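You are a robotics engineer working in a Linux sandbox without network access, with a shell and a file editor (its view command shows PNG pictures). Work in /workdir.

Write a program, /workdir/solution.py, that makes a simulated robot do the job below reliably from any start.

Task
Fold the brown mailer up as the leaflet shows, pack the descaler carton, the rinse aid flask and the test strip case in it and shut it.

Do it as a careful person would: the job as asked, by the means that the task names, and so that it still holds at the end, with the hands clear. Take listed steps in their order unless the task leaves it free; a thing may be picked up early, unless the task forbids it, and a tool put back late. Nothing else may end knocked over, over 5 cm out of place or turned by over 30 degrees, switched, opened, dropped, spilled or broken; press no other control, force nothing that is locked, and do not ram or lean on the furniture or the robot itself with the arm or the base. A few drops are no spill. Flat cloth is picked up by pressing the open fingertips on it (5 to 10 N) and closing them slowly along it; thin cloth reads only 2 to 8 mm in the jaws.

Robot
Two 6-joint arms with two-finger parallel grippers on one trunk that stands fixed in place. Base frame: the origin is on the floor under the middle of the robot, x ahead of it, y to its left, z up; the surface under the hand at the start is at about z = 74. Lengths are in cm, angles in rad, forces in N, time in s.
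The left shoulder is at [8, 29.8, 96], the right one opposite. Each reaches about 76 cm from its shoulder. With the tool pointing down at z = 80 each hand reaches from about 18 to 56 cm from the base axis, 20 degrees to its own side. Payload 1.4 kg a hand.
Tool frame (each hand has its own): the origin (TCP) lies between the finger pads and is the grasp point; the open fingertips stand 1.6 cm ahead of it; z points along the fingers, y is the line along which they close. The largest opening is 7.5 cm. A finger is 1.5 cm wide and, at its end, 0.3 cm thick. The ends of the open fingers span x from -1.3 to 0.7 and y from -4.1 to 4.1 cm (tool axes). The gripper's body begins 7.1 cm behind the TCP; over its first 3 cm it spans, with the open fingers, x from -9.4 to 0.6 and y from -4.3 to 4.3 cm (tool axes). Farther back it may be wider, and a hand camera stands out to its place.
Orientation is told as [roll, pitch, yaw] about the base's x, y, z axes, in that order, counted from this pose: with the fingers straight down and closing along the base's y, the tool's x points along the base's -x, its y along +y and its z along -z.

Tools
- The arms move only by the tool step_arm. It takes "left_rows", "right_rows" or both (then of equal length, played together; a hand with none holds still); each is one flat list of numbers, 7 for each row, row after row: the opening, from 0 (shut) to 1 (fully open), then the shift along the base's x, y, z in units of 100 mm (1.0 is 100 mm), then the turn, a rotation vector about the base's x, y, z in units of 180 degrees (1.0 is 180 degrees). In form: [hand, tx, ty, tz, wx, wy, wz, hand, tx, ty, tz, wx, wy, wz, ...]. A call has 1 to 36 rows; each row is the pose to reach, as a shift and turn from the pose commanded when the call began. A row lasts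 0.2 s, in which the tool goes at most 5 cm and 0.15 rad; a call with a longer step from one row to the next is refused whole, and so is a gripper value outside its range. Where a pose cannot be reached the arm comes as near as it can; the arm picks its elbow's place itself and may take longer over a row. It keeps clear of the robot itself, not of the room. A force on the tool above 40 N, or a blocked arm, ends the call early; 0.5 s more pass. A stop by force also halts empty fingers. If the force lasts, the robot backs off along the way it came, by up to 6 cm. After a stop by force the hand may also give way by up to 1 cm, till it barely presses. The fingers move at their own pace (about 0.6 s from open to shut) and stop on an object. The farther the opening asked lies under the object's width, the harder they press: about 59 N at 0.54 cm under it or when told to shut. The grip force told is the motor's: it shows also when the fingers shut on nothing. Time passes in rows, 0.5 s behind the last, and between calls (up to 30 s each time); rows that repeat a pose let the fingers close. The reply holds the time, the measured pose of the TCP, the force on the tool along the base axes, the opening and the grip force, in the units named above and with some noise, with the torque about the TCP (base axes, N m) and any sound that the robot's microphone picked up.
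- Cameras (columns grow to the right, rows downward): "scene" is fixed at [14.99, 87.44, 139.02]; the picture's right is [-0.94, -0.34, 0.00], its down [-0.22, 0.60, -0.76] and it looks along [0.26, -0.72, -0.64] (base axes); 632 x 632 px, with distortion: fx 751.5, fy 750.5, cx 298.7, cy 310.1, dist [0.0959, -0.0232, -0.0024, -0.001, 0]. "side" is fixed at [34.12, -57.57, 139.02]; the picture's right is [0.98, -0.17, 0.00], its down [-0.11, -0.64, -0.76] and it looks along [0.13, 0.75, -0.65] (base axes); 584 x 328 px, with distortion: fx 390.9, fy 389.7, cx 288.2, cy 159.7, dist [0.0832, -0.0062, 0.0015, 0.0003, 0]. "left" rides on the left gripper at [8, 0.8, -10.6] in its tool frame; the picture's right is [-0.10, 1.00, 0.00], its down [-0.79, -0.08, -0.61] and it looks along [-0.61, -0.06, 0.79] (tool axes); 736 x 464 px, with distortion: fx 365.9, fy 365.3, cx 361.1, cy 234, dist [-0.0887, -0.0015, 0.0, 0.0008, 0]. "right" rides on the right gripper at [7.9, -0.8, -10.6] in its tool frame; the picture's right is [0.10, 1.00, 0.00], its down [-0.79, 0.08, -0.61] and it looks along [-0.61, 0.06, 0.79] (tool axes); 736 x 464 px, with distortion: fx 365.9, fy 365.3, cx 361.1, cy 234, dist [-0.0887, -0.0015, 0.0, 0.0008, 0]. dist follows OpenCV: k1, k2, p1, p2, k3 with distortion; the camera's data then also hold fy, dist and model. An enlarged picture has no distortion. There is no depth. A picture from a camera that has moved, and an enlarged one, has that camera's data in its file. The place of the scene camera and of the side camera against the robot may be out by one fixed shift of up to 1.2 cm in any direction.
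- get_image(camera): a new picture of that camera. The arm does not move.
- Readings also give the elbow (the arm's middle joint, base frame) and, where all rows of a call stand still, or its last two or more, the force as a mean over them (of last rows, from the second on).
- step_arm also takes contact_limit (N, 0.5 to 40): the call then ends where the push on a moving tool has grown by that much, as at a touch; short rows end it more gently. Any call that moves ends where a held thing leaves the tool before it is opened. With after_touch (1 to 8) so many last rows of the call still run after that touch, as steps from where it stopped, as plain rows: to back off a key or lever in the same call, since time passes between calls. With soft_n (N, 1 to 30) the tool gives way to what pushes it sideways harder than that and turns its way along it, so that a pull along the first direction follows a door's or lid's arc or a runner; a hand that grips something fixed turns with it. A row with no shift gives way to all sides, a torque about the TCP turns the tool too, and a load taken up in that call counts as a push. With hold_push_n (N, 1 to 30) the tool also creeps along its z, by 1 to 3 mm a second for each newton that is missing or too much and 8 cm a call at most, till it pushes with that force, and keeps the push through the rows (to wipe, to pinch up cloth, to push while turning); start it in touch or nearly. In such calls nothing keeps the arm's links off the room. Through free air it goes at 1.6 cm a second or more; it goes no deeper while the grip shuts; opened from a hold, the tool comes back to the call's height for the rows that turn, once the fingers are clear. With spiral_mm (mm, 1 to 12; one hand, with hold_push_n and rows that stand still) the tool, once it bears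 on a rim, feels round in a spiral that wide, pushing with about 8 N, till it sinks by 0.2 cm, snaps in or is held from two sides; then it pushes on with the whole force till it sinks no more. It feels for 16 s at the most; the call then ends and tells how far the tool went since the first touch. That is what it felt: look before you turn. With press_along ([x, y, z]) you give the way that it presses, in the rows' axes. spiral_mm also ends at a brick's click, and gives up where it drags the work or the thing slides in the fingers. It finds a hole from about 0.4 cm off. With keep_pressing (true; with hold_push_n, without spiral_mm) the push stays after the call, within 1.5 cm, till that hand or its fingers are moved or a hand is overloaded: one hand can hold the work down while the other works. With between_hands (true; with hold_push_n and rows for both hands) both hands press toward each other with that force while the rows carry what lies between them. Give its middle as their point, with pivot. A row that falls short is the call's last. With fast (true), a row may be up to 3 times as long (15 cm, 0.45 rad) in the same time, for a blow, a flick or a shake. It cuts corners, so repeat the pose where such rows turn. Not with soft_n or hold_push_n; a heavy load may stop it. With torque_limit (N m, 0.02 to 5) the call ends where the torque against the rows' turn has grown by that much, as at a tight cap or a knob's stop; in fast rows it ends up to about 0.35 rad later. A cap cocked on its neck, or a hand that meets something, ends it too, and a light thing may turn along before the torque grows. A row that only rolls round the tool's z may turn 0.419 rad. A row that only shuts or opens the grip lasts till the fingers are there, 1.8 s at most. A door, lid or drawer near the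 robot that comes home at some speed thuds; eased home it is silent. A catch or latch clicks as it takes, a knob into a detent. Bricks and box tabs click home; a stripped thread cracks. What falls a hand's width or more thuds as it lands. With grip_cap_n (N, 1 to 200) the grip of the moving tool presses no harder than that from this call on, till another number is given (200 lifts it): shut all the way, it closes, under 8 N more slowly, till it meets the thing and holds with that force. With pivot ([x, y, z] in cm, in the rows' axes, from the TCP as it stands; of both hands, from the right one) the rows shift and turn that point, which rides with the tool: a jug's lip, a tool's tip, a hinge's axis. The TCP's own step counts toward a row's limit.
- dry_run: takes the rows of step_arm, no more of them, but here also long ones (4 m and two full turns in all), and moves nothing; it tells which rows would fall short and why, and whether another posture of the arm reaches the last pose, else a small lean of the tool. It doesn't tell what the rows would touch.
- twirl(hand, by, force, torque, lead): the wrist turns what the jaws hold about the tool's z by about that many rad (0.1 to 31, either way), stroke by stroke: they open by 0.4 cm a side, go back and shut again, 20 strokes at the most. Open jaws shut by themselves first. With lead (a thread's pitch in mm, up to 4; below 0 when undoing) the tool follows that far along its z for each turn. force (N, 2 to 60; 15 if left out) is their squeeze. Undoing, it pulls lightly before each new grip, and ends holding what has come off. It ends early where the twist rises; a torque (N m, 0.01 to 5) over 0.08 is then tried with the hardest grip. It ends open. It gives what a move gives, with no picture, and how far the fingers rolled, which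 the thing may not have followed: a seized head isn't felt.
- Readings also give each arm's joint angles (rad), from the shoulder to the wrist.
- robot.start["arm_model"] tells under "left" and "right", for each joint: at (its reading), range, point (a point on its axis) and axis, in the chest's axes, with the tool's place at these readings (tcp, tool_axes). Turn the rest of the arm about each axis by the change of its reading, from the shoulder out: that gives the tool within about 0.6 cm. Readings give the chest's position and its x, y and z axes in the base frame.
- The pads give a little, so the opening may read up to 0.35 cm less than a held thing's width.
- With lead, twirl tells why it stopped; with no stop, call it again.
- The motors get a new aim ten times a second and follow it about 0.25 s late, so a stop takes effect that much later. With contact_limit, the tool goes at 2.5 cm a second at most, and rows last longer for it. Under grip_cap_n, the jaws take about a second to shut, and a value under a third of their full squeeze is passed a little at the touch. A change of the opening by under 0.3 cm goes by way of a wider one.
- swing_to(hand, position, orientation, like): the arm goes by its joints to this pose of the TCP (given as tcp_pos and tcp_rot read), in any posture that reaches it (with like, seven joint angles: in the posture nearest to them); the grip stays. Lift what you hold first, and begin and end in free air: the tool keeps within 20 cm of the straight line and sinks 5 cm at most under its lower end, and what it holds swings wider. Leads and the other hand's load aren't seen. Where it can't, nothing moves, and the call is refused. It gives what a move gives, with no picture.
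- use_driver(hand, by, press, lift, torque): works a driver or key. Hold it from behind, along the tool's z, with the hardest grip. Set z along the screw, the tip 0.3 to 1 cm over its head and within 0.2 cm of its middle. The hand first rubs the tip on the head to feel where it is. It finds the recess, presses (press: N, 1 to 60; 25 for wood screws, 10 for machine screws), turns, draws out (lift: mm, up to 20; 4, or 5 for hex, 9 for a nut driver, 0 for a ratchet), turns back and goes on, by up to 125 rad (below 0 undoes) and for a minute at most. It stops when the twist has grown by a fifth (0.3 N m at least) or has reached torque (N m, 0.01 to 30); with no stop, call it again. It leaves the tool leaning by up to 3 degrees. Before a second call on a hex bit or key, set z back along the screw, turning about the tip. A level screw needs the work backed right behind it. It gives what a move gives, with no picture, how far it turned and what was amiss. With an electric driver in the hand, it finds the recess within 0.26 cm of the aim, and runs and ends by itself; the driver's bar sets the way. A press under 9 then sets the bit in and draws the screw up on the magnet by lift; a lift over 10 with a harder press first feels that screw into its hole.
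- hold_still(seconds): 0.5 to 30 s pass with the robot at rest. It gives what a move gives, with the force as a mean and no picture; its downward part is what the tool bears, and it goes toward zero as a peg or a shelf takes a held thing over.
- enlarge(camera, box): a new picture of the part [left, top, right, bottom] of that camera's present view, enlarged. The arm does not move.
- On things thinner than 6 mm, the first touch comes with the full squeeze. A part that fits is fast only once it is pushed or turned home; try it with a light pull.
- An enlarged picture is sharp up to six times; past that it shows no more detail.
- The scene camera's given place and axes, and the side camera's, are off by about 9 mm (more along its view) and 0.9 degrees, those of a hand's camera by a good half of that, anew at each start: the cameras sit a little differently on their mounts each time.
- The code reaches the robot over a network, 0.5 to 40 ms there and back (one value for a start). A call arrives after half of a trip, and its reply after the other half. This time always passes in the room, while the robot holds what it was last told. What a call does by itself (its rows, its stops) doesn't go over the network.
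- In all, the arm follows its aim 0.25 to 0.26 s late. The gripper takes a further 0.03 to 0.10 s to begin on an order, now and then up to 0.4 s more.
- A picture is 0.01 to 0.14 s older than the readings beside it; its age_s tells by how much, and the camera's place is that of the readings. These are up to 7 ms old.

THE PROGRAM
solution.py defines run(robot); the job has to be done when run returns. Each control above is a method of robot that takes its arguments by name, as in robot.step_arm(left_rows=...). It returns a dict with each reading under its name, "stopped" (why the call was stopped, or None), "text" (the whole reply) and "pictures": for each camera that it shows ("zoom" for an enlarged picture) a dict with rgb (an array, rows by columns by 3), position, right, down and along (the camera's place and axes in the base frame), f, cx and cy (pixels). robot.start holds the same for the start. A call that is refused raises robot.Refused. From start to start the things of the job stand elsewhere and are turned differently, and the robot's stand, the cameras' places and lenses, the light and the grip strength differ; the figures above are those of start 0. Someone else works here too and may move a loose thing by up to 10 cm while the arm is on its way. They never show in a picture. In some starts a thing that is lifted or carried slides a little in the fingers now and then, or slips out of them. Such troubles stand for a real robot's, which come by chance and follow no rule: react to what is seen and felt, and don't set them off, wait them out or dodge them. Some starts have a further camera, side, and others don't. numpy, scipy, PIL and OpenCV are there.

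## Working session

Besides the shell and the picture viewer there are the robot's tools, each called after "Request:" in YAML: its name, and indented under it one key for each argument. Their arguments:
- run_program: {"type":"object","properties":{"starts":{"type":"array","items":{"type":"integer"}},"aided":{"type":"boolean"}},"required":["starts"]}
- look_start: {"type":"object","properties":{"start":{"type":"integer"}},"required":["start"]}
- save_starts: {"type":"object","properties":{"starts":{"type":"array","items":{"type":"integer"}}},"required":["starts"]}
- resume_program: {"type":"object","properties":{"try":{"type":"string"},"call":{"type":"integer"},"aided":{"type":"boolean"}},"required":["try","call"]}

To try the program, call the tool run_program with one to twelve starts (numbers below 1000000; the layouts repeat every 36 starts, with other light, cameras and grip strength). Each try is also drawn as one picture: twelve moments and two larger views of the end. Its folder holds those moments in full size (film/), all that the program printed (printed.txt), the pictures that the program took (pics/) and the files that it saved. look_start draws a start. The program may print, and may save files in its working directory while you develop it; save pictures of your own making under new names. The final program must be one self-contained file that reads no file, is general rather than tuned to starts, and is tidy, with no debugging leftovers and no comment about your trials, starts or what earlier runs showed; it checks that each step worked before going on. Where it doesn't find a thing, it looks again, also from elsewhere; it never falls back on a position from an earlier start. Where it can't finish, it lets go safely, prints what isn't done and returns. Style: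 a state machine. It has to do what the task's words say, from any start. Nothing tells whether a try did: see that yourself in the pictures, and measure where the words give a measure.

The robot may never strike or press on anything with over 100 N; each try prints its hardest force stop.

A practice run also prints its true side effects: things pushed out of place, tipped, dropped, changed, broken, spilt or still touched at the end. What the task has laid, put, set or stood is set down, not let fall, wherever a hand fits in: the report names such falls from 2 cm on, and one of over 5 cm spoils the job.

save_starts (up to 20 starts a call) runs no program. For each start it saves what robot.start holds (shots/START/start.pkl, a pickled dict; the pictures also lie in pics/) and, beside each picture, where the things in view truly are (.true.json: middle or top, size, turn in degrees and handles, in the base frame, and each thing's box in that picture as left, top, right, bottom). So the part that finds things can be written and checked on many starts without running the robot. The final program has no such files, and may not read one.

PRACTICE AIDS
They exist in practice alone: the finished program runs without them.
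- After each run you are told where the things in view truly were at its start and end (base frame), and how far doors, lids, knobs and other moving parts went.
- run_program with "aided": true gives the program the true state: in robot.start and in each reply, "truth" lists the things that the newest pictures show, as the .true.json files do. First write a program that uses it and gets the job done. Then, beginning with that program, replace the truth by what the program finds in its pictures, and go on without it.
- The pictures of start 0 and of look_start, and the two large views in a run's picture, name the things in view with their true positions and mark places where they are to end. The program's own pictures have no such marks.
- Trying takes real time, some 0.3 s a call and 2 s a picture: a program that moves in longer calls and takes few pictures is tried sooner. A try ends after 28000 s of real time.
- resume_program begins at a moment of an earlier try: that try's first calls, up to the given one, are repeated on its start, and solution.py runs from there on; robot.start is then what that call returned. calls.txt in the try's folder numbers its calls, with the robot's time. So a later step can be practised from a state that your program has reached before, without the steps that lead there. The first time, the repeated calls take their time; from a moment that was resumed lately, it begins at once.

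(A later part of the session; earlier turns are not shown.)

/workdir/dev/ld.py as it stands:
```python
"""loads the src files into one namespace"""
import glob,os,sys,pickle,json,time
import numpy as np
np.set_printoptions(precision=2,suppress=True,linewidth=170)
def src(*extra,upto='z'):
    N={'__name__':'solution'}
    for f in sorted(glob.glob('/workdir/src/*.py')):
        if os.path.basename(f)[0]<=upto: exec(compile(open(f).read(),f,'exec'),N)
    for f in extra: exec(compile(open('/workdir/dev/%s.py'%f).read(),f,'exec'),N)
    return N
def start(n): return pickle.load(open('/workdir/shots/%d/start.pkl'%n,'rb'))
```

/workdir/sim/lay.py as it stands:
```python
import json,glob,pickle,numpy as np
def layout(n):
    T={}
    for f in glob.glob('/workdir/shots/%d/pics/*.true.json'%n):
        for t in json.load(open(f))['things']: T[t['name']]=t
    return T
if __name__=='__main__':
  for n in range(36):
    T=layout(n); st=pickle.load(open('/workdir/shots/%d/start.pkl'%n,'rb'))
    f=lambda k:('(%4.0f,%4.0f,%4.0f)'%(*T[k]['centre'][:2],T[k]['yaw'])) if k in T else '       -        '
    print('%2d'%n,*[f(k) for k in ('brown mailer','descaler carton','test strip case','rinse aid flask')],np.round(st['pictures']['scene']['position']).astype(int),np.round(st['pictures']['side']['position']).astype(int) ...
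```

```bash
cd /workdir; cat src/i_job.py
```

```text
# ------------------------------------------------------------- state machine

SEARCH = (((30, 30, 98), (42, 38)), ((36, 26, 100), (60, 26)), ((24, 36, 102), (30, 42)), ((34, 14, 100), (52, 8)),
          ((24, 18, 102), (28, 18)))
STANDING = {'front': 72, 'right wing': 86, 'left wing': 86, 'back': 66}
VISITS = {'inspect': 150, 'recover': 25, 'carry': 12, 'pry': 7}
ITEM_GRIP = 25
PINCH = 15


def lone(name, angles):
    return [{name: angle} for angle in angles]


def side_shape(side, outer, top, inner):
    return {side + ' outer': outer, side + ' top': top, side + ' inner': inner}


class Job(Crew):
    """The states.  Each is a method that returns the next state, or nothing to have the work inspected."""

    def __init__(self, robot):
        super().__init__(robot)
        self.table = self.needed_room = None
        self.items, self.packed, self.locked = {}, [], set()
        self.visits = Counter()

    def work(self, state=('survey',)):
        while state != ('done',):
            self.visits[state] += 1
            if self.visits[state] > VISITS.get(state[0], 5):
                return self.give_up(state)
            state = self.step(state)
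        print('The mailer is packed and shut.')

    def step(self, state):
        try:
            return getattr(self, state[0])(*state[1:]) or ('inspect',)
        except Setback as setback:
            print(f'{" ".join(state)}: {setback}')
            return 'recover',

    def recover(self):
        """Gets both hands off the work."""
        if self.laden:
            self.set_down(self.laden)
        for hand in reversed(list(self.releases)):
            pose = self.pose(hand).opened(min(FULL_WIDTH, self.width(hand) + 2))
            self.releases.pop(hand)
            self.arm[hand].cap = FULL_GRIP
            self.play({hand: [pose, pose, pose.drawn(3), pose.drawn(5).raised(4)]}, step=1.5)
        return ('survey',) if self.table is None else None

    def give_up(self, state):
        try:
            self.recover()
            if self.mailer:
                self.park_both()
        except Setback as setback:
            print(setback)
        left = [name for name in ITEMS if name not in self.packed]
        print(f'Not done: the step "{" ".join(state)}" keeps failing.', f'Not packed: {", ".join(left)}.' * bool(left),
              'The mailer is not shut.')

    def inspect(self):
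        """Looks at the work with both hands and names the next state."""
        self.park_both()
        self.look(HANDS, 1.5)
        return self.next_state()

    def next_state(self):
        mailer = self.mailer
        for name in ITEMS:
            if name not in self.items and name not in self.packed:
                return 'find', name
        if mailer['back'] < STANDING['back'] and not self.locked:
            for name, frame in self.items.items():
                if in_the_way(name, frame, self.needed_room):
                    return 'shift', name
            if mailer['back'] < 10 and not mailer.frame.near(self.table.flat_place, 2.5, 7):
                return self.raising(first_flap(mailer)) or ('carry',)
            return self.raising('right wing') or self.raising('left wing') or ('crank',)
        if len(self.packed) == len(ITEMS):
            return self.shutting()
        if not mailer.frame.near(BUILDING_PLACE, 2.2, 6):
            return 'carry',
        if not self.locked and self.raising('front'):
            return self.raising('front')
        for side in ('right', 'left'):
            if mailer[side + ' outer'] < 20 and min(mailer[side + ' front ear'], mailer[side + ' back ear']) < 70:
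                return 'twist_ears', side
        for side in ('right', 'left'):
            if side not in self.locked:
                return ('pry', side + ' inner') if mailer[side + ' inner'] < LIFTED else ('roll', side)
        return 'pack', next(name for name in ITEMS if name not in self.packed)

    def shutting(self):
        """The state that takes the lid further toward shut."""
        mailer = self.mailer
        if mailer['back'] + mailer['lid'] > 172:
            return 'done',
        if not mailer.frame.near(SHUTTING_PLACE, 3, 8):
            return 'carry',
        return ('crease_tuck',) if mailer['tuck'] < 30 else ('tuck_in',)

    def raising(self, flap):
        """The state that takes a flap further toward standing, if it does not stand."""
        if self.mailer[flap] < STANDING[flap]:
            return ('pry' if self.mailer[flap] < LIFTED else 'fold'), flap
        return None

    def survey(self):
        """Finds the blank and the items, and measures the errors of the arms and their cameras against the blank."""
        for hand in HANDS:
            self.restart(hand, self.width(hand))
        views = [self.view(camera) for camera in ('scene', *HANDS)]
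        for hand, view in zip(HANDS, views[1:]):
            self.calibration.fingers[hand] = fit_fingers(hand, [view])
            self.calibration.mounts[hand] = self.calibration.fingers[hand][0]
        fit = Fit(views, Mailer(find_blank(views)[0]), (2, 2, 4), np.zeros(len(NAMES)), (1, 1, 1, 2, 2, 3))
        fit.refine((16, 12, 9, 6, 4))
        self.mailer = fit.mailer()
        self.calibration.sightings, views = [], views[:1]
        for hand in HANDS:
            self.park(OTHER[hand], LOOKOUTS[2:])
            views += self.sight_blank(hand)
        self.mailer = Mailer(self.calibration.solve(self.mailer.frame))
        for hand in HANDS:
            self.relax(hand)
        for view in views[1:]:
            view.place, view.axes = self.calibration.camera(view.hand, view.joints)
        self.park_both()
        self.note_items(views[1:])
        for name in ITEMS:
            views += [] if name in self.items else self.search(name)
        self.table = Table(views, self.mailer.outline() + [item_corners(name, frame) for name, frame in self.items.items()])
        self.needed_room = self.table.working_room(self.mailer, first_flap(self.mailer))

    def sight_blank(self, hand):
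        """Takes pictures of the blank from several sides for the calibration."""
        views = []
        for pose in plan_sightings(hand, self.mailer.frame.points((0, 5, 0))):
            if self.route(hand, pose):
                self.reach(hand, pose)
                view = self.view(hand)
                fit = Fit([view], self.mailer, np.zeros(3), np.zeros(len(NAMES)), (2, 2, 1, 3, 3, 5))
                fit.align(Fit.CAMERAS + np.array([0, 1, 2, 5]), (2, 2, 1, 4))
                fit.refine()
                if fit.share > 0.6:
                    self.calibration.add(hand, view.joints, fit)
                    views.append(view)
        if len(views) < 4:
            raise Setback(f'the {hand} hand has seen too little of the blank')
        return views

    def note_items(self, views, names=ITEMS):
        for name in names:
            frame, quality = max((find_item(view, name) for view in views), key=lambda sighting: sighting[1])
            if quality > 0.55:
                self.items[name] = frame

    def find(self, name):
        self.search(name)

    def search(self, name):
        """Looks over the table till an item is seen; returns the views that it took."""
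        views = []
        for hand, ((x, y, z), (far, aside)) in product(HANDS if name.endswith('flask') else HANDS[::-1], SEARCH):
            k = -SIGN[hand]
            self.reach(hand, gazing(vec(x, k * y, z), vec(far, k * aside, TABLE)))
            views.append(self.view(hand))
            self.note_items(views[-1:], [each for each in ITEMS if each not in self.items and each not in self.packed])
            if name in self.items:
                return views
        raise Setback(f'the {name} is nowhere to be seen')

    def pry(self, flap):
        """Bends a flat flap so far that its edge stays off the table."""
        _, hand, move, _ = plan_prying(self.mailer, flap)
        self.begin(hand, move)
        self.expect({flap: 10}, *lone(flap, (0, 5, 15, 22)))
        self.do(hand, move['press'], step=0.4, hold=1)
        self.arm[hand].cap = 13
        self.do(hand, move['close'], hold=4)
        self.do(hand, move['lift'], step=2, hold=8)
        self.let_go(hand, move['leave'])

    def fold(self, flap):
        """Folds the front wall or a wing well past square, so that it stays standing."""
        (_, hand, move, swept), holder = plan_wedging(self.mailer, flap)
        self.hold(holder.hand, holder.move)
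        self.begin(hand, move)
        self.expect({flap: 84 if flap == 'front' else 102}, *lone(flap, range(0, 112, 8)))
        self.do(hand, move['meet'], step=0.5, hold=1)
        self.do(hand, move['fold'], step=1)
        if flap == 'front':
            self.trim(hand, 0.7)
            self.do(hand, move['fold'][-1:], hold=1)
        self.wait(10 if flap == 'front' else 6)
        self.let_go(hand, move['back'] + move['leave'])
        self.let_go(holder.hand)

    def carry(self):
        """Takes the mailer by a standing flap to the place where the next steps are done."""
        goal = BUILDING_PLACE if self.mailer['back'] > 10 else self.table.flat_place
        goal = SHUTTING_PLACE if len(self.packed) == len(ITEMS) else goal
        (_, hand, move, _), frames = plan_carrying(self.mailer, carrying_frames(self.mailer, goal, self.table.far))
        self.go_over(hand, move, self.mailer.frame)
        self.park(OTHER[hand], avoid=ease(hand, [frame.pose(move['shut'][0]) for frame in frames])[1])
        self.begin(hand, move)
        self.shut_on(hand, move['shut'])
        grip = move['shut'][0]
        self.play({hand: [frame.pose(grip.raised(0.4)) for frame in [self.mailer.frame] + frames[1:]] + [frames[-1].pose(grip)]},
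                  swing=7.4, hold=1)
        self.mailer = self.mailer.moved(frames[-1])
        self.settle(hand)
        self.let_go(hand, move['leave'])

    def crank(self):
        """Folds the back wall."""
        (_, hand, move, _), holder = plan_cranking(self.mailer)
        self.hold(holder.hand, holder.move)
        self.begin(hand, move)
        self.shut_on(hand, move['shut'])
        self.expect({'back': 77, 'lid': -86}, *({'back': angle, 'lid': -angle * 1.1} for angle in range(0, 90, 10)))
        self.do(hand, move['fold'], step=1)
        self.wait(10)
        self.do(hand, move['back'], step=1)
        self.let_go(hand, move['leave'])
        self.let_go(holder.hand)

    def twist_ears(self, side):
        """Turns the two ears of one side in."""
        k = SIGN[side]
        self.hold(OTHER[side], holding((-k * 20.5, 0), -k * X, -10))
        for j, wall in ((1, 'back'), (-1, 'front')):
            ear = f'{side} {wall} ear'
            if self.mailer[ear] < 70:
                move = ear_twisting(k, j, self.mailer[wall], self.mailer[ear])
                self.begin(side, move)
                self.shut_on(side, move['shut'])
                self.expect({ear: 90}, *lone(ear, range(0, 110, 12)))
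                self.do(side, move['fold'], swing=7.4)
                self.wait(6.5 + 1.5 * j)
                self.do(side, move['back'], swing=7.4)
                self.let_go(side, move['leave'])
        self.let_go(OTHER[side])

    def roll(self, side):
        """Rolls a side wall over the ears and presses its tabs into the slots."""
        k, other = SIGN[side], OTHER[side]
        if other in self.locked:
            self.hold(other, wall_gripping(-k, 0, 4, SIDE_LEAN, 12))
        else:
            self.hold(other, propping(-k, self.mailer['back'], self.mailer[other + ' back ear']))
            self.expect({'back': PROPPED})
        move = side_rolling(k, self.mailer[side + ' outer'], self.mailer[side + ' top'] + self.mailer[side + ' inner'])
        self.begin(side, move)
        self.expect(side_shape(side, 90, 90, 90), *(side_shape(side, *shape) for shape in (
            (0, 0, 0), (0, 0, 12), (20, 10, 25), (35, 20, 45), (51, 25, 72), (51, 55, 60), (88, 69, 109))))
        self.do(side, move['meet'], step=0.5, hold=1)
        self.do(side, move['sweep'] + move['press'], step=1)
        self.wait(6)
        self.do(side, move['upright'])
        clicks, lock = self.clicks, side_locking(k, 14)
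        self.do(side, lock['shut'], hold=2)
        self.arm[side].cap = 12
        self.do(side, lock['loosen'], hold=2)
        self.do(side, lock['slide'], step=0.3)
        self.let_go(side, lock['open'] + move['leave'])
        if self.clicks == clicks:
            seat = side_seating(k)
            self.do(side, seat['over'] + seat['down'], hold=2, free=True)
            self.settle(side)
            self.do(side, seat['press'], step=0.4, hold=2)
            self.do(side, seat['leave'], hold=1)
        if self.clicks > clicks:
            self.locked.add(side)
        self.let_go(other)

    def over_item(self, name, hand, move):
        """Takes the hand down to an item, with a look from above and one from close by; returns the item's frame."""
        planned = self.items[name]
        self.go_over(hand, move, planned)
        for path in (move['near'], move['down']):
            frame, quality = find_item(self.view(hand), name)
            if quality < 0.4:
                del self.items[name]
                raise Setback(f'the {name} is not under the hand')
            frame = self.items[name] = Frame(*frame.origin[:2], planned.yaw + wrap(2 * (frame.yaw - planned.yaw)) / 2)
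            if not frame.near(planned, 3, 15):
                raise Setback(f'the {name} lies elsewhere now')
            self.releases[hand] = frame.poses(move['over'])
            self.play({hand: frame.poses([move['near'][0]] + path)}, step=2, hold=1, free=True)
        self.settle(hand)
        return frame

    def pick(self, name, hand, move):
        grip = self.over_item(name, hand, move).pose(move['shut'][0])
        self.arm[hand].cap = ITEM_GRIP
        self.play({hand: [grip]}, hold=6)
        self.laden = hand
        self.check_load(name, hand)
        self.play({hand: [grip.raised(3.2)]}, step=1.2)
        self.check_load(name, hand)

    def check_load(self, name, hand):
        if abs(self.width(hand) - ITEMS[name][0][1]) > 0.9:
            raise Setback(f'the {name} is not in the jaws')

    def set_down(self, hand):
        """Lowers what the jaws hold till it bears on something, and lets go."""
        while self.width(hand) > 1 and self.error(hand)[2] > -0.35 and self.goal(hand).place[2] > TABLE + 1.3:
            self.play({hand: [self.goal(hand).raised(-0.5)]})
        pose = self.goal(hand).opened(min(FULL_WIDTH, self.width(hand) + 0.9))
        self.arm[hand].cap, self.laden = FULL_GRIP, None
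        self.releases.pop(hand, None)
        self.play({hand: [pose] * 4 + [pose.raised(max(7, TABLE + 11.5 - pose.place[2]))]}, step=1.5)

    def shift(self, name):
        """Puts an item where it is out of the way and can be packed from, or drags it nearer."""
        frame, built = self.items[name], self.mailer['back'] > 10
        others = [item_rim(other, place) for other, place in self.items.items() if other != name]
        room = room_map(self.mailer.outline()) - 4 if built else self.needed_room
        grips = plan_picking(name, frame, self.mailer)
        plan = plan_shifting(name, grips, free_spots(name, frame, self.table, room, others))
        if plan is None:
            _, hand, move, _ = plan_dragging(name, frame, self.mailer)
            frame = self.over_item(name, hand, move)
            self.play({hand: frame.poses(move['pull'])}, step=1.2)
            self.releases[hand] = frame.poses(move['leave'])
            self.let_go(hand)
            self.items[name] = Frame(*frame.points(move['pull'][-1].place - move['down'][-1].place)[:2], frame.yaw)
            self.note_items([self.view(hand)], [name])
            return
        (_, hand, move, _), spot = plan
        self.pick(name, hand, move)
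        grip = spot.pose(move['shut'][0])
        self.reach(hand, grip.raised(3.2))
        self.check_load(name, hand)
        self.play({hand: [grip.raised(0.3)]}, step=1, hold=1, free=True)
        self.items[name] = spot
        self.set_down(hand)

    def pack(self, name):
        """Lays an item in the box, on those that are there already."""
        floor = CARD + sum(ITEMS[each][0][2] for each in self.packed)
        plans = plan_packing(name, self.items[name], self.mailer, floor)
        if not plans:
            return 'shift', name
        (_, hand, move, _), (_, _, laying, _) = plans[0]
        self.pick(name, hand, move)
        self.go_over(hand, {'over': laying['beside'] + laying['over']}, self.mailer.frame)
        self.check_load(name, hand)
        self.do(hand, laying['over'], step=2, hold=1, free=True)
        self.settle(hand)
        self.check_load(name, hand)
        self.do(hand, laying['down'], step=1, hold=1, free=True)
        self.set_down(hand)
        self.packed.append(name)
        del self.items[name]

    def crease_tuck(self):
        """Bends the tuck flap, so that a fingertip can get behind it."""
        wall, lid = self.mailer['back'], self.mailer['back'] + self.mailer['lid']
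        move = plan_lid(self.mailer, lambda lean: tuck_creasing(wall, lid, X, lean), 'bend the tuck flap')
        self.hold('right', wall_gripping(1, -2.3, 4.9, 42, 7))
        self.begin('left', move)
        self.shut_on('left', move['shut'])
        self.expect({'lid': lid - wall + 14, 'tuck': 48}, *lone('tuck', (0, 15, 30)))
        self.do('left', move['fold'], step=1.2, swing=7.4)
        self.wait(3)
        self.do('left', move['back'], step=1.2, swing=7.4)
        self.let_go('left', move['leave'])
        return 'tuck_in',

    def tuck_in(self):
        """Pinches the tuck flap against the wings, swings the lid till the flap is inside the front wall and presses it shut."""
        if 'right' not in self.releases and self.mailer['back'] + self.mailer['lid'] < 60:
            self.hold('right', wall_gripping(1, -2.3, 4.9, 42, 7))
        self.look(['left', 'scene'])
        wall, lid, tuck = self.mailer['back'], self.mailer['back'] + self.mailer['lid'], self.mailer['tuck']
        move = plan_lid(self.mailer, lambda lean: corner_pinching(wall, lid, tuck, X, lean), 'shut the lid')
        self.begin('left', move)
        self.expect({'lid': max(68, lid + 25) - wall, 'tuck': 114}, {'lid': lid - wall + 20, 'tuck': 58})
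        self.arm['left'].cap = PINCH
        for pose in move['fold']:
            self.do('left', [pose], step=1)
            self.trim('left', 0.5)
        self.do('left', move['shut'], hold=5)
        if 'right' in self.releases:
            self.let_go('right')
        self.park('right')
        self.look(['right'])
        for pose in move['swing']:
            self.do('left', [pose], step=1)
        lean = np.arcsin(self.mailer.frame.local_pose(self.goal('left')).axes[0, 2]) / DEG
        heel = lid_heeling(wall, 6, 0, self.width('left'), X, lean)
        self.arm['left'].bias *= 0
        self.expect({'lid': 180 - wall, 'tuck': 88}, *({'lid': lid - wall, 'tuck': 60} for lid in range(100, 170, 10)))
        self.do('left', heel['lift'], step=0.5, swing=4)
        self.do('left', heel['press'], step=0.5)
        self.wait(8)
        self.let_go('left', heel['leave'])


def run(robot):
    Job(robot).work()
```

```bash
cd /workdir; cat src/g_plan.py; cat dev/hooks.py
```

```text
# ------------------------------------------------------------------ planning

Choice = namedtuple('Choice', 'score hand move swept')
HAND_GAP = 3.5
LIFTED = 5.5
HANDLES = ('front', 'right wing', 'left wing')
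BUILDING_PLACE = Frame(39.5, 0, -90)
SHUTTING_PLACE = Frame(37.5, 5, -10)


def ranked(options, frame, mailer, skip=()):
    """Of options (hand, move, cost) in a frame, those that the arms can do, best first."""
    choices = []
    for hand, move, cost in options:
        score, swept = ease(hand, frame.poses(key_poses(move)))
        if score > 0:
            choices.append(Choice(score - cost - max(0, 0.5 - mailer.room(swept, skip)) / 2, hand, move, swept))
    return sorted(choices, key=lambda choice: -choice.score)


def best(choices, what):
    if not choices:
        raise Setback(f'no hand can {what}')
    return choices[0]


def paired(workers, holders, frame, across=0 * X):
    """The best pair of a working and a holding hand that keep clear of each other, in a list.

    A holder does best where it is not set off from the worker in the direction `across`.
    """
    top, found = -np.inf, []
    for hand in HANDS:
        others = [holder for holder in holders if holder.hand != hand]
        bodies = np.array([balls(other.hand, frame.pose(other.move['press'][0])) for other in others]).reshape(-1, 4)
        merits = vec(*(other.score for other in others))
        places = vec(*(other.move['press'][0].place @ across for other in others))
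        for worker in (worker for worker in workers if worker.hand == hand and others):
            scores = np.minimum(worker.score, merits) + 0.2 * (worker.score + merits)
            if scores.max() <= top:
                break
            apart = (cdist(bodies[:, :3], worker.swept[:, :3]) - worker.swept[:, 3]).min(1) - bodies[:, 3]
            room = apart.reshape(len(others), -1).min(1)
            scores -= np.abs(places - worker.move['down'][0].place @ across) / 25 + np.maximum(0, 6 - room) / 5
            scores[room < HAND_GAP] = -np.inf
            if scores.max() > top:
                top, found = scores.max(), [(worker, others[scores.argmax()])]
    return found


def plan_sightings(hand, target, count=6):
    """Poses from which a hand's camera sees the table round a target, as unlike one another as may be."""
    ahead = (target - arm_base(hand)) * (1, 1, 0)
    distance, ahead = norm(ahead), ahead / norm(ahead)
    target = target - np.clip(distance - 40, 0, 14) * ahead
    poses = [gazing(target - back * turn(Z, swing) @ ahead + up * Z, target)
             for swing, back, up in product((-85, -45, 0, 45, 85), (7, 14, 21, 28), (20, 26))]
    poses = [pose for pose in poses if ease(hand, [pose])[0] > 0.5]
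    joints, chosen = np.array([joints_for(hand, pose) for pose in poses]), [0]
    while len(chosen) < min(count, len(poses)):
        chosen.append(cdist(joints, joints[chosen]).min(1).argmax())
    return [poses[i] for i in sorted(chosen, key=lambda i: joints[i, 5])]


def flap_approaches(flap):
    """The hands, the places along a flap and the sides for the gripper's tail from which it may be worked."""
    across = cross(Z, FLAPS[flap][1])
    return product(HANDS, (-7, -3.5, 3.5, 7) if flap == 'front' else (0,), (across, -across))


def plan_prying(mailer, flap):
    options = ((hand, prying(flap, along, tail, lean, top), abs(lean) / 60 + (30 - top) / 12)
               for hand, along, tail in flap_approaches(flap) for lean, top in product((-14, 0, 12, 22, 30), (26, 30)))
    return best(ranked(options, mailer.frame, mailer, [flap]), 'lift the ' + flap)


def plan_holding(mailer, hands, spots, width=FULL_WIDTH, push=25):
    options = ((hand, holding(spot, turn(Z, angle) @ X, lean, width, push), abs(lean) / 200)
               for hand, spot, angle, lean in product(hands, spots, range(0, 360, 45), (-20, 0, 15, 24, 32)))
    return ranked(options, mailer.frame, mailer)


def plan_wedging(mailer, flap):
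    """A hand that folds the front wall or a wing, and one that holds the panel next to it."""
    outward = FLAPS[flap][1]
    if flap == 'front':
        top, push, spots = 150, 25, product((-7, -3.5, 0, 3.5, 7), (-1, 1))
    else:
        top, push, spots = 168, 18, product(vec(-3, -5.5, -7.8) * outward[0], (14.5, 17.5, 20))
    options = ((hand, wedging(flap, along, tail, lean, tilt, mailer[flap], top),
                abs(lean) / 100 + max(0, 20 - tilt + 12 * (tilt > 22)) / 50)
               for hand, along, tail in flap_approaches(flap) for lean, tilt in product((-15, 0, 15, 28), (0, 10, 20, 25, 32)))
    workers = ranked(options, mailer.frame, mailer, [name for name in NAMES if flap in name])
    holders = plan_holding(mailer, sorted({OTHER[worker.hand] for worker in workers}), spots, push=push)
    return best(paired(workers, holders, mailer.frame, cross(Z, outward)), 'fold the ' + flap)


def first_flap(mailer):
    """The flap that is best folded where the blank lies, to serve as its handle."""
    def merit(flap):
        try:
            choices = plan_prying(mailer, flap), *plan_wedging(mailer.folded({flap: 10}), flap)
        except Setback:
            return -9
        return min(choice.score for choice in choices) + 0.4 * (flap == 'front')

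    if mailer['front'] > LIFTED or merit('front') > 0.65:
        return 'front'
    return next((flap for flap in HANDLES if mailer[flap] > LIFTED), None) or max(HANDLES, key=merit)


def plan_cranking(mailer):
    workers = ranked((('right', cranking(lean), abs(lean - 20) / 80) for lean in (8, 16, 24, 32)),
                     mailer.frame, mailer, ['right wing', 'lid'])
    holders = ranked((('left', holding(CRANK_HOLD, turn(Z, angle) @ X, 30, 0.6, 29, 0.13 * Y), 0) for angle in (5, 15)),
                     mailer.frame, mailer.folded({'back': 135, 'lid': -126}))
    return best(paired(workers, holders, mailer.frame), 'fold the back wall')


def carrying_frames(mailer, goal, far):
    """The frames on the mailer's way to a goal, bent toward the robot where it would reach beyond x = far."""
    count = int(max(abs(wrap(goal.yaw - mailer.frame.yaw)) / 6, norm(goal.origin - mailer.frame.origin) / 1.5)) + 2
    frames = [mailer.frame.toward(goal, part) for part in np.linspace(0, 1, count)]
    reach = [np.vstack(mailer.moved(frame).outline())[:, 0].max() for frame in frames]
    far = max(far, reach[0], reach[-1])
    return [Frame(frame.origin[0] - max(0, x - far), frame.origin[1], frame.yaw) for frame, x in zip(frames, reach)]


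def handles(mailer):
    """The grips by which the mailer may be carried, each with its cost and the panels that it may touch."""
    if mailer['right outer'] > 80:
        for hand, side, lean in product(HANDS, HANDS, (0, 15, 30)):
            yield (hand, wall_gripping(SIGN[side], 0, 4.4, lean, 0), abs(lean - 15) / 60), [name for name in NAMES if side in name]
        return
    for flap in [flap for flap in HANDLES if mailer[flap] > 65]:
        ways = product((-4, 4), [mailer[flap]]) if flap == 'front' else product([0], (mailer[flap], 90))
        for hand, (along, angle), end, lean in product(HANDS, ways, (1, -1), (0, 15, 30, -15)):
            yield (hand, flap_gripping(mailer, flap, along, angle, end, lean), abs(lean) / 60 + 0.3 * (flap != 'front')), [flap, 'lid']


def plan_carrying(mailer, frames):
    """The grip that carries the mailer farthest along the frames, and those that it passes."""
    plans = []
    for option, skip in handles(mailer):
        passed = list(takewhile(bool, (ranked([option], frame, mailer.moved(frame), skip) for frame in frames)))
        if len(passed) > 1:
            swept = np.vstack([choices[0].swept for choices in passed[::3] + passed[-1:]])
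            plans.append((Choice(min(choices[0].score for choices in passed), *option[:2], swept), frames[:len(passed)]))
    return best(sorted(plans, key=lambda plan: -len(plan[1]) - 3 * plan[0].score), 'move the mailer')


def plan_lid(mailer, make, what):
    """The lean of the left hand at which a move on the lid goes best, and that move."""
    options = [('left', make(lean), abs(lean - 15) / 50) for lean in (8, 16, 22, 28, 35)]
    return best(ranked(options, mailer.frame, mailer, NAMES), what).move


def cells(points):
    return (points[..., :2] - GRID[0, 0, :2]) / CELL


def room_map(shapes):
    """For each cell of the grid, the distance to the nearest of some convex shapes."""
    canvas = np.ones(GRID.shape[:2], np.uint8)
    for corners in shapes:
        cv2.fillConvexPoly(canvas, cv2.convexHull((cells(corners) * 8).astype(np.int32)), 0, shift=3)
    return np.minimum(cv2.distanceTransform(canvas, cv2.DIST_L2, 5) * CELL, 50)


def item_rim(name, frame):
    """Points round an item, with room for the flask's cap."""
    half = ITEMS[name][0] / 2 + 1.9 * X * name.endswith('flask')
    return frame.points(np.array(list(product((-1, -0.5, 0, 0.5, 1), (-1, 1), (0,)))) * half)


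class Table:
    """The part of the table that may be used, as a map of the distance from its border."""

    def __init__(self, views, shapes):
        corners = np.vstack(shapes)
        low, high = corners.min(0), corners.max(0)
        self.far = max(60, high[0])
        self.flat_place = Frame(np.clip(self.far - 29, 31.5, 38.5), 0, -90)
        votes = sum(bare_table(view, GRID.reshape(-1, 3)) for view in views).reshape(GRID.shape[:2])
        usable = ((votes > 0) | (room_map(shapes) < 2.5)).astype(np.uint8)
        usable = cv2.morphologyEx(usable, cv2.MORPH_CLOSE, np.ones((3, 3)))
        usable &= ((GRID >= (max(18, low[0] - 4), low[1] - 8, 0)) & (GRID <= (self.far, max(34, high[1] + 2), 99))).all(2)
        self.room = cv2.distanceTransform(usable, cv2.DIST_L2, 5) * CELL

    def working_room(self, blank, flap):
        """For each cell, how far it lies outside what the blank and the hands will need if this flap is folded first."""
        carried = blank.folded({flap: 90})
        swept = [corners for frame in carrying_frames(carried, self.flat_place, self.far) for corners in carried.moved(frame).outline()]
        worked = (blank.outline([flap]) + Mailer(self.flat_place).outline(['left wing', 'right wing'])
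                  + Mailer(BUILDING_PLACE).outline(['left inner', 'right inner'] + ['front'] * (flap != 'front')))
        return np.minimum(room_map(swept + carried.moved(BUILDING_PLACE).outline()) - 1.5, room_map(worked) - 4.2)


def in_the_way(name, frame, room):
    return lookup(room, cells(item_rim(name, frame))[None]).min() < 0


def plan_packing(name, frame, mailer, floor):
    """Grips on an item from which it can be laid in the box, each with its path from beside the box into it."""
    plans = []
    options = [(hand, item_grip(name, end, lean), abs(lean - 12) / 60) for hand, end, lean in product(HANDS, (1, -1), (10, 18, 27))]
    for choice in ranked(options, frame, mailer):
        grip, k = choice.move['shut'][0], SIGN[choice.hand]
        laid = grip.turned(turn(Z, 0 if grip.axes[0, 0] * k > 0 else 180), shift=vec(0, 0.5, floor))
        laying = {'beside': [laid.shifted(vec(k * 18, 0, 3.2 - floor))],
                  'over': [laid.shifted(vec(k * x, 0, 9 - floor)) for x in (17, 0)], 'down': [laid.raised(0.3)]}
        plans += [(choice._replace(score=min(choice.score, end.score)), end)
                  for end in ranked([(choice.hand, laying, 0)], mailer.frame, mailer, NAMES)]
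    return sorted(plans, key=lambda plan: -plan[0].score)


def free_spots(name, frame, table, room, others):
    """Frames on the table, out of the way and apart from other items, nearest first."""
    room = np.minimum(np.minimum(room, table.room - 0.5), room_map(others) - 4)
    centres = GRID[::3, ::3].reshape(-1, 3)
    spots = []
    for yaw in range(0, 180, 30):
        rims = centres[:, None] + item_rim(name, Frame(0, 0, yaw)) - TABLE * Z
        for centre, spare in zip(centres, lookup(room, cells(rims)).min(1)):
            if spare > 0:
                spots.append((norm(centre - frame.origin) - 3 * min(spare, 2), Frame(*centre[:2], yaw)))
    return [spot for _, spot in sorted(spots, key=lambda spot: spot[0])]


def plan_picking(name, frame, mailer):
    options = [(hand, item_grip(name, end, lean, skew, along), abs(lean) / 100 + abs(skew) / 40 + along / 4)
               for hand, end, lean, skew, along in product(HANDS, (1, -1), (-20, 0, 15, 30, 44), (0, 14, -14), (0, 1))]
    return ranked(options, frame, mailer)


def plan_shifting(name, grips, spots):
    """Of these grips and spots, a pair with which an item can be set down and be packed later; or None."""
    grips = [grip for hand in HANDS for grip in [grip for grip in grips if grip.hand == hand][:4]]
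    for spot, grip, flip in product(spots[:500], sorted(grips, key=lambda grip: -grip.score), (0, 180)):
        goal = Frame(*spot.origin[:2], spot.yaw + flip)
        if ease(grip.hand, goal.poses(key_poses(grip.move)))[0] > 0.3:
            if any(plan[0].score > 0.3 for plan in plan_packing(name, spot, Mailer(BUILDING_PLACE), CARD)):
                return grip, goal
    return None


def plan_dragging(name, frame, mailer):
    """A pull that brings an item nearer to an arm."""
    options = []
    for hand, aside, slope in product(HANDS, (0, 20, -20, 40, -40), (48, 55, 65)):
        inward = (arm_base(hand) - frame.origin) * (1, 1, 0)
        toward = frame.axes.T @ turn(Z, aside) @ inward / norm(inward)
        distance = np.clip(norm(inward) - 44, 5, 16)
        passed = frame.points(np.outer(np.linspace(0, distance, 4), toward))
        blocked = max(0, 5 - mailer.distances(passed).min())
        options.append((hand, dragging(name, toward, slope, distance), abs(aside) / 80 + blocked / 3 + norm(inward) / 30))
    return best(ranked(options, frame, mailer), 'reach the ' + name)


# ================================================================ dev harness
import base64, io, pickle, sys, zlib, traceback, time
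np.set_printoptions(precision=2, suppress=True, linewidth=200)
OLD = {n: 'brown mailer ' + {'front': 'front wall', 'back': 'back wall', 'tuck': 'tuck flap'}.get(n, n).replace(' wing', ' lid wing').replace(
    'outer', 'outer wall').replace(' top', ' wall top').replace('inner', 'inner wall') for n in NAMES[1:]}
SHORT = {n: ''.join(w[0] for w in n.split()) if ' ' in n else {'front': 'F', 'back': 'B', 'lid': 'L', 'tuck': 'K'}[n] for n in NAMES[1:]}
OPT = dict(override=True, extra=True, stop=None, until=None)


class Tap:
    def __init__(s, robot):
        s._r, s.n, s.start, s.Refused, s.truth, s.fresh, s.t = robot, 0, robot.start, robot.Refused, {}, set(), 0
        s.pics = 0
        s.take(robot.start)

    def take(s, r):
        s.t = r.get('t', s.t)
        s.fresh = set()
        for thing in r.get('truth') or ():
            s.truth[thing['name']] = dict(thing, at=s.n); s.fresh.add(thing['name'])
        return r

    def __getattr__(s, k):
        f = getattr(s._r, k)
        def call(**kw):
            s.n += 1
            s.pics += k in ('get_image', 'enlarge')
            return s.take(f(**kw))
        return call


class Freezer(pickle.Pickler):
    def persistent_id(self, o):
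        return o.__name__ if isinstance(o, type) and globals().get(o.__name__) is o and o.__name__ in ('Pose', 'Frame', 'Mailer', 'Arm', 'Calibration', 'Table') else None


class Thawer(pickle.Unpickler):
    def persistent_load(self, name):
        return globals()[name]


def freeze(o):
    b = io.BytesIO(); Freezer(b).dump(o); return zlib.compress(b.getvalue())


def thaw(b):
    return Thawer(io.BytesIO(zlib.decompress(b))).load()


def shape_text(angles, only=None):
    return ' '.join('%s%.0f' % (SHORT[n], a) for n, a in angles.items() if abs(a) > 2.4 and (only is None or n in only))


def mailer_text(m):
    return '(%.1f %.1f %.0f) ' % (*m.frame.origin[:2], m.frame.yaw) + shape_text({n: m[n] for n in NAMES[1:]})


class Halt(Exception):
    pass


class Dev(Job):
    def __init__(self, robot):
        super().__init__(Tap(robot))
        self.shift_xy, self.shown = np.zeros(3), {}
        self.file = open(OPT.get('log', 'log.txt'), 'w')

    def log(self, *a, loud=False):
        print('%4d t%4.0f' % (self.robot.n, self.robot.t), *a, file=self.file, flush=True)
        if loud:
            print('%d t%.0f' % (self.robot.n, self.robot.t), *a)

    def true_mailer(self):
        T = self.robot.truth
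        if 'brown mailer' not in T:
            return None
        m = T['brown mailer']
        return Mailer(Frame(*(vec(*m['centre'][:2]) + self.shift_xy[:2]), m['yaw']), [0] + [T.get(OLD[n], {}).get('now', 0) for n in NAMES[1:]])

    def changes(self):
        T, out = self.robot.truth, []
        for n in NAMES[1:]:
            if OLD[n] in self.robot.fresh and abs(T[OLD[n]]['now'] - self.shown.get(n, 0)) > 1.5:
                self.shown[n] = T[OLD[n]]['now']; out.append('%s%.0f' % (SHORT[n], self.shown[n]))
        for n in ('brown mailer', *ITEMS):
            if n in self.robot.fresh:
                now = vec(*T[n]['centre'], T[n]['yaw'] / 7, T[n].get('tilt', 0) / 7)
                if norm(now - self.shown.get(n, 0)) > 0.25:
                    self.shown[n] = now; out.append('%s%s y%.0f t%.0f' % (n.split()[-1], T[n]['centre'], T[n]['yaw'], T[n].get('tilt', 0)))
        return ' '.join(out)

    def caller(self):
        names = [(f.name, f.lineno) for f in traceback.extract_stack()[:-2]]
        names = [x for x in names[[x[0] for x in names].index('step') + 2:] if x[0] not in ('play', 'do', 'look')] if any(x[0] == 'step' for x in names) else names[-2:]
        return '>'.join(x[0] for x in names[-2:]) + (':%d' % (names[0][1] % 1000) if names else '')

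    def hand_text(self, h):
        a = self.mailer.frame.axes.T if self.mailer else np.eye(3)
        return '%s e%s F%s w%.2f' % (h[0], np.round(a @ self.error(h), 1), np.round(a @ self.reading[h + '_force']), self.width(h))

    def call(self, control, **arguments):
        super().call(control, **arguments)
        for l in self.reading['text'].split('\n'):
            if any(w in l for w in ('stopped', 'heard', 'out of reach', 'sound')):
                self.log('   **', l.replace('; the commanded pose is now the measured one', ''))

    def play(self, paths, **manner):
        if OPT.get('calls') and self.robot.n > OPT['calls']:
            raise Halt('calls')
        try:
            super().play(paths, **manner)
        finally:
            self.log('  ', self.caller(), *[self.hand_text(h) for h in paths], '|', self.changes())

    def do(self, hand, path, **manner):
        if OPT.get('fine') and len(path) > 2 and any(f.name in OPT['fine'] for f in traceback.extract_stack()):
            hold = manner.pop('hold', 0)
            for i, pose in enumerate(path):
                super().do(hand, [pose], **manner, hold=hold * (i == len(path) - 1))
        else:
            super().do(hand, path, **manner)

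    def settle(self, hand, *a):
        super().settle(hand, *a); self.log('   settle', self.hand_text(hand), '|', self.changes())

    def wait(self, seconds):
        super().wait(seconds); self.log('   wait', seconds, '|', self.changes())

    def view(self, camera):
        view = super().view(camera); view.call, view.camera = self.robot.pics - 1, camera
        return view

    def record(self, kind, **data):
        data.update(kind=kind, calibration=self.calibration, truth=self.robot.truth, shift=self.shift_xy, n=self.robot.n, where=self.caller(),
                    reading={k: v for k, v in self.reading.items() if k not in ('pictures', 'truth')})
        open('%s_%04d.pkl' % (kind, self.robot.n), 'wb').write(freeze(data))

    def look(self, cameras, reach=1.0):
        guess, shapes, first, failed = self.mailer, self.shapes, self.robot.pics, None
        extra = [c for c in ('scene', *HANDS) if c not in cameras] if OPT['extra'] and self.robot.truth else []
        for c in extra:
            self.robot.get_image(camera=c)
        t0 = time.process_time()
        try:
            super().look(cameras, reach)
        except Setback as e:
            failed = e
        self.record('look', cameras=list(cameras), calls=dict(zip([*extra, *cameras], range(first, first + 9))), guess=guess, shapes=shapes, reach=reach, result=self.mailer, first=first)
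        true = self.true_mailer()
        self.log('  look', self.caller(), 'FAILED' if failed else '', mailer_text(self.mailer), 'cpu %.1f' % (time.process_time() - t0))
        if true is not None:
            off = {n: self.mailer[n] - true[n] for n in NAMES[1:]}
            d = true.frame.local(self.mailer.frame.origin)
            bad = bool(failed) or not true.frame.near(self.mailer.frame, 0.8, 3.5) or max(abs(v) for n, v in off.items() if not n.endswith(('top', 'inner'))) > 9 or any(
                abs(off[h + ' top'] + off[h + ' inner']) > (5 if true[h + ' inner'] < 20 else 15) for h in HANDS)
            self.log('       off (%.2f %.2f %.1f)' % (d[0], d[1], wrap(self.mailer.frame.yaw - true.frame.yaw)), shape_text(off), 'OVERRIDE' * (bad and OPT['override']), '|', self.changes())
            if bad and OPT['override']:
                near = true.frame.near(self.mailer.frame, 0.8, 3.5) and not failed
                self.mailer, self.shapes, failed = true.moved(self.mailer.frame) if near else true, [], None
        if failed:
            raise failed

    def survey(self):
        super().survey()
        true = self.true_mailer()
        c = self.calibration
        self.log('  offsets', *[c.offsets[h] / DEG for h in HANDS], 'mounts', *[c.mounts[h] for h in HANDS])
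        self.log('  mailer', mailer_text(self.mailer), 'items', {k[:4]: '%.1f %.1f %.0f' % (*f.origin[:2], f.yaw) for k, f in self.items.items()}, 'flat', self.table.flat_place.origin)
        if true is not None:
            self.shift_xy = self.shift_xy + self.mailer.frame.origin - true.frame.origin
            self.log('  shift', self.shift_xy, 'yaw %.1f' % wrap(self.mailer.frame.yaw - true.frame.yaw), 'true items', {k[:4]: (self.robot.truth[k]['centre'], self.robot.truth[k]['yaw']) for k in ITEMS if k in self.robot.truth})

    def checkpoint(self, name, state):
        data = {k: v for k, v in self.__dict__.items() if k not in ('robot', 'file', 'reading')}
        open('cp_%04d_%s.pkl' % (self.robot.n, name.replace(' ', '_')), 'wb').write(freeze(dict(data=data, state=state, n=self.robot.n, t=self.robot.t, truth=self.robot.truth)))

    def step(self, state):
        if state[0] not in ('inspect', 'recover'):
            if state[0] == OPT['stop'] or OPT['until'] and self.robot.t > OPT['until']:
                self.checkpoint(' '.join(state), state)
                raise Halt(state)
            self.story.append('%s@%.0f' % (state[0][:5] + ''.join('.' + ''.join(w[0] for w in s.split()) for s in state[1:]), self.robot.t))
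        self.checkpoint(' '.join(state), state)
        self.log('STATE', *state)
        after = super().step(state)
        if after == ('recover',):
            self.log('SETBACK'); self.story.append('!')
        return after


def run(robot):
    job, state = Dev(robot), ('survey',)
    job.story = []
    if STATE:
        saved = thaw(base64.b64decode(STATE))
        job.__dict__.update(saved['data'])
        job.robot.n, state, job.story = saved['n'], OPT.get('state', saved['state']), []
        job.robot.truth = {**saved['truth'], **job.robot.truth}
        job.visits[state] -= 1
        if 'left_joint angles' not in job.reading:
            job.wait(0.5)
    try:
        job.work(state)
    except Halt as e:
        print('halted', e)
    except Exception:
        traceback.print_exc(file=sys.stdout); traceback.print_exc(file=job.file)
    print(*job.story, 'end t%.0f' % job.robot.t)
    job.log('END', *job.story)
```

```bash
cd /workdir; cat sim/st.py 2>/dev/null || find / -name st.py -not -path '*/site-packages/*' 2>/dev/null; cat sim/run; ls sim dev; cat sim/off.py | head -150
```

```text
"""stage(name, ...) -> (S, job): the offline model in a prepared state"""
from off import *
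import model
HANDS=('left','right')
def angles(name):
    a={}
    if name!='flat': a.update({'front wall':85,'right lid wing':102,'left lid wing':102})
    if name in('back','ears','side','built'): a.update({'back wall':(77,86),'lid':-83,'right lid wing':96})
    if name in('ears','side','built'):
        for h in HANDS: a.update({h+' front ear':90,h+' back ear':88})
    for h in {'side':['right'],'built':HANDS}.get(name,[]):
        a.update({'back wall':(90,86),h+' back ear':90,h+' outer wall':(90,53),h+' wall top':(90,58),h+' inner wall':(90,65)})
    return a
def stage(N,name,c=(39.5,0),yaw=-90,log='/dev/stdout',noise=None,more={},**k):
    items={}
    if name=='built': model.ITEMS['descaler carton']=((8.5,5,1.8),0.15,'.9 .4 .1 1'); items={'descaler carton':(c[0],c[1],yaw)}
    S=Sim(c,yaw,items,**k)
    if items: S.d.qpos[S.m.jnt_qposadr[S.m.body('descaler_carton').jntadr[0]]+2]+=0.0032
    S.set_angles({**angles(name),**more}); sides={'side':['right'],'built':HANDS}.get(name,[])
    for h in sides: S.d.eq_active[S.m.equality(h+'_latch').id]=1
    j=N['job'](S,0,log,noise); j.locked=set(sides)
    for h in HANDS: j.restart(h,7.5)
    j.look(()); j.park_both()
    return S,j
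#!/bin/bash
cd /workdir; PYTHONPATH=/workdir/sim:/workdir/dev:$PYTHONPATH OMP_NUM_THREADS=1 OPENBLAS_NUM_THREADS=1 exec python3 "$@"
dev:
base.py
build.py
draw.py
e1.py
e10.py
e11.py
e12.py
e13.py
e14.py
e15.py
e16.py
e17.py
e18.py
e19.py
e2.py
e20.py
e21.py
e22.py
e23.py
e24.py
e25.py
e26.py
e27.py
e28.py
e29.py
e3.py
e30.py
e31.py
e32.py
e33.py
e34.py
e4.py
e5.py
e6.py
e7.py
e8.py
e9.py
ed.py
f1.py
hooks.py
kin.py
ld.py
lg
mk.py
mont.py
p1.py
p2.py
p3.py
p4.py
p5.py
survey.py
t.py
tap.py
v1.py
x1.py

sim:
cal.py
fing.py
go.py
lay.py
model.py
model_old.py
off.py
outline.py
robot.py
run
st.py
t1.py
t10.py
t11.py
t12.py
t2.py
t3.py
t4.py
t5.py
t6.py
t7.py
t8.py
t9.py
top.py
"""runs the final-style code in the offline model, with the truth in place of the cameras"""
import sys; sys.path.insert(0,'/workdir/sim')
import os
from robot import Sim,fk,ik,K as OLDK
from ld import *
from lay import layout
def swing_to(s,hand,position,orientation,like):
    s.qt[hand]=np.delete(like,2); s.cmd[hand]=fk(hand,s.qt[hand]); s.advance(0.5); return s.reply(None)
Sim.swing_to=swing_to
def make(*extra):
    N=src('hooks',*extra); g=N
    class Off(N['Dev']):
        def checkpoint(self,*a): pass
        def record(self,*a,**k): pass
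        def view(self,camera): return None
        def look(self,cameras,reach=1):
            self.mailer,self.shapes=self.true_mailer(),[]; self.log('  look',self.caller(),g['mailer_text'](self.mailer))
            if self.noise is not None: self.mailer=g['Mailer'](g['Frame'](*(self.mailer.frame.origin[:2]+self.noise[:2]),self.mailer.frame.yaw+self.noise[2]),self.mailer.angles)
        def play(self,paths,**k):
            try: super().play(paths,**k)
            finally:
                S=self.robot._r; S.snap(self.caller()[-28:]); H={k:v for k,v in S.hits.items() if v[2]>0.5}
                if H: self.log('        hits','; '.join('%s/%s %.0fN'%(*k,v[2]) for k,v in H.items()))
                S.hits={}
        def survey(self):
            for h in g['HANDS']: self.restart(h,self.width(h))
            self.look(()); self.note_items(())
            self.table=g['Table']([g['View'](p) for p in start(self.n0)['pictures'].values()],self.mailer.outline()+[g['item_corners'](k,f) for k,f in self.items.items()])
            self.needed_room=self.table.working_room(self.mailer,g['first_flap'](self.mailer))
        def note_items(self,views,names=g['ITEMS']):
            for k in names:
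                if k in self.robot.truth: self.items[k]=g['find_item'](None,k)[0]
    def job(S,n0=0,log='/dev/stdout',noise=None):
        N['OPT']['log']=log; j=Off(S); j.n0=n0; j.story=[]; j.noise=noise
        N['find_item']=lambda view,name,floor=0:(g['Frame'](*j.robot.truth[name]['centre'][:2],j.robot.truth[name]['yaw']),1.0)
        return j
    N['job']=job; return N
def sim_for(n,**k):
    T=layout(n); m=T['brown mailer']
    return Sim(m['centre'][:2],m['yaw'],{k:(*T[k]['centre'][:2],T[k]['yaw']) for k in ('descaler carton','rinse aid flask','test strip case')},**k)
if __name__=='__main__':
    N=make(); n=int(sys.argv[1]); S=sim_for(n); j=N['job'](S,n,'/tmp/off%d.txt'%n); t0=time.time()
    try: j.work()
    finally: print(*j.story,'t',j.robot.t,'wall',time.time()-t0)
```

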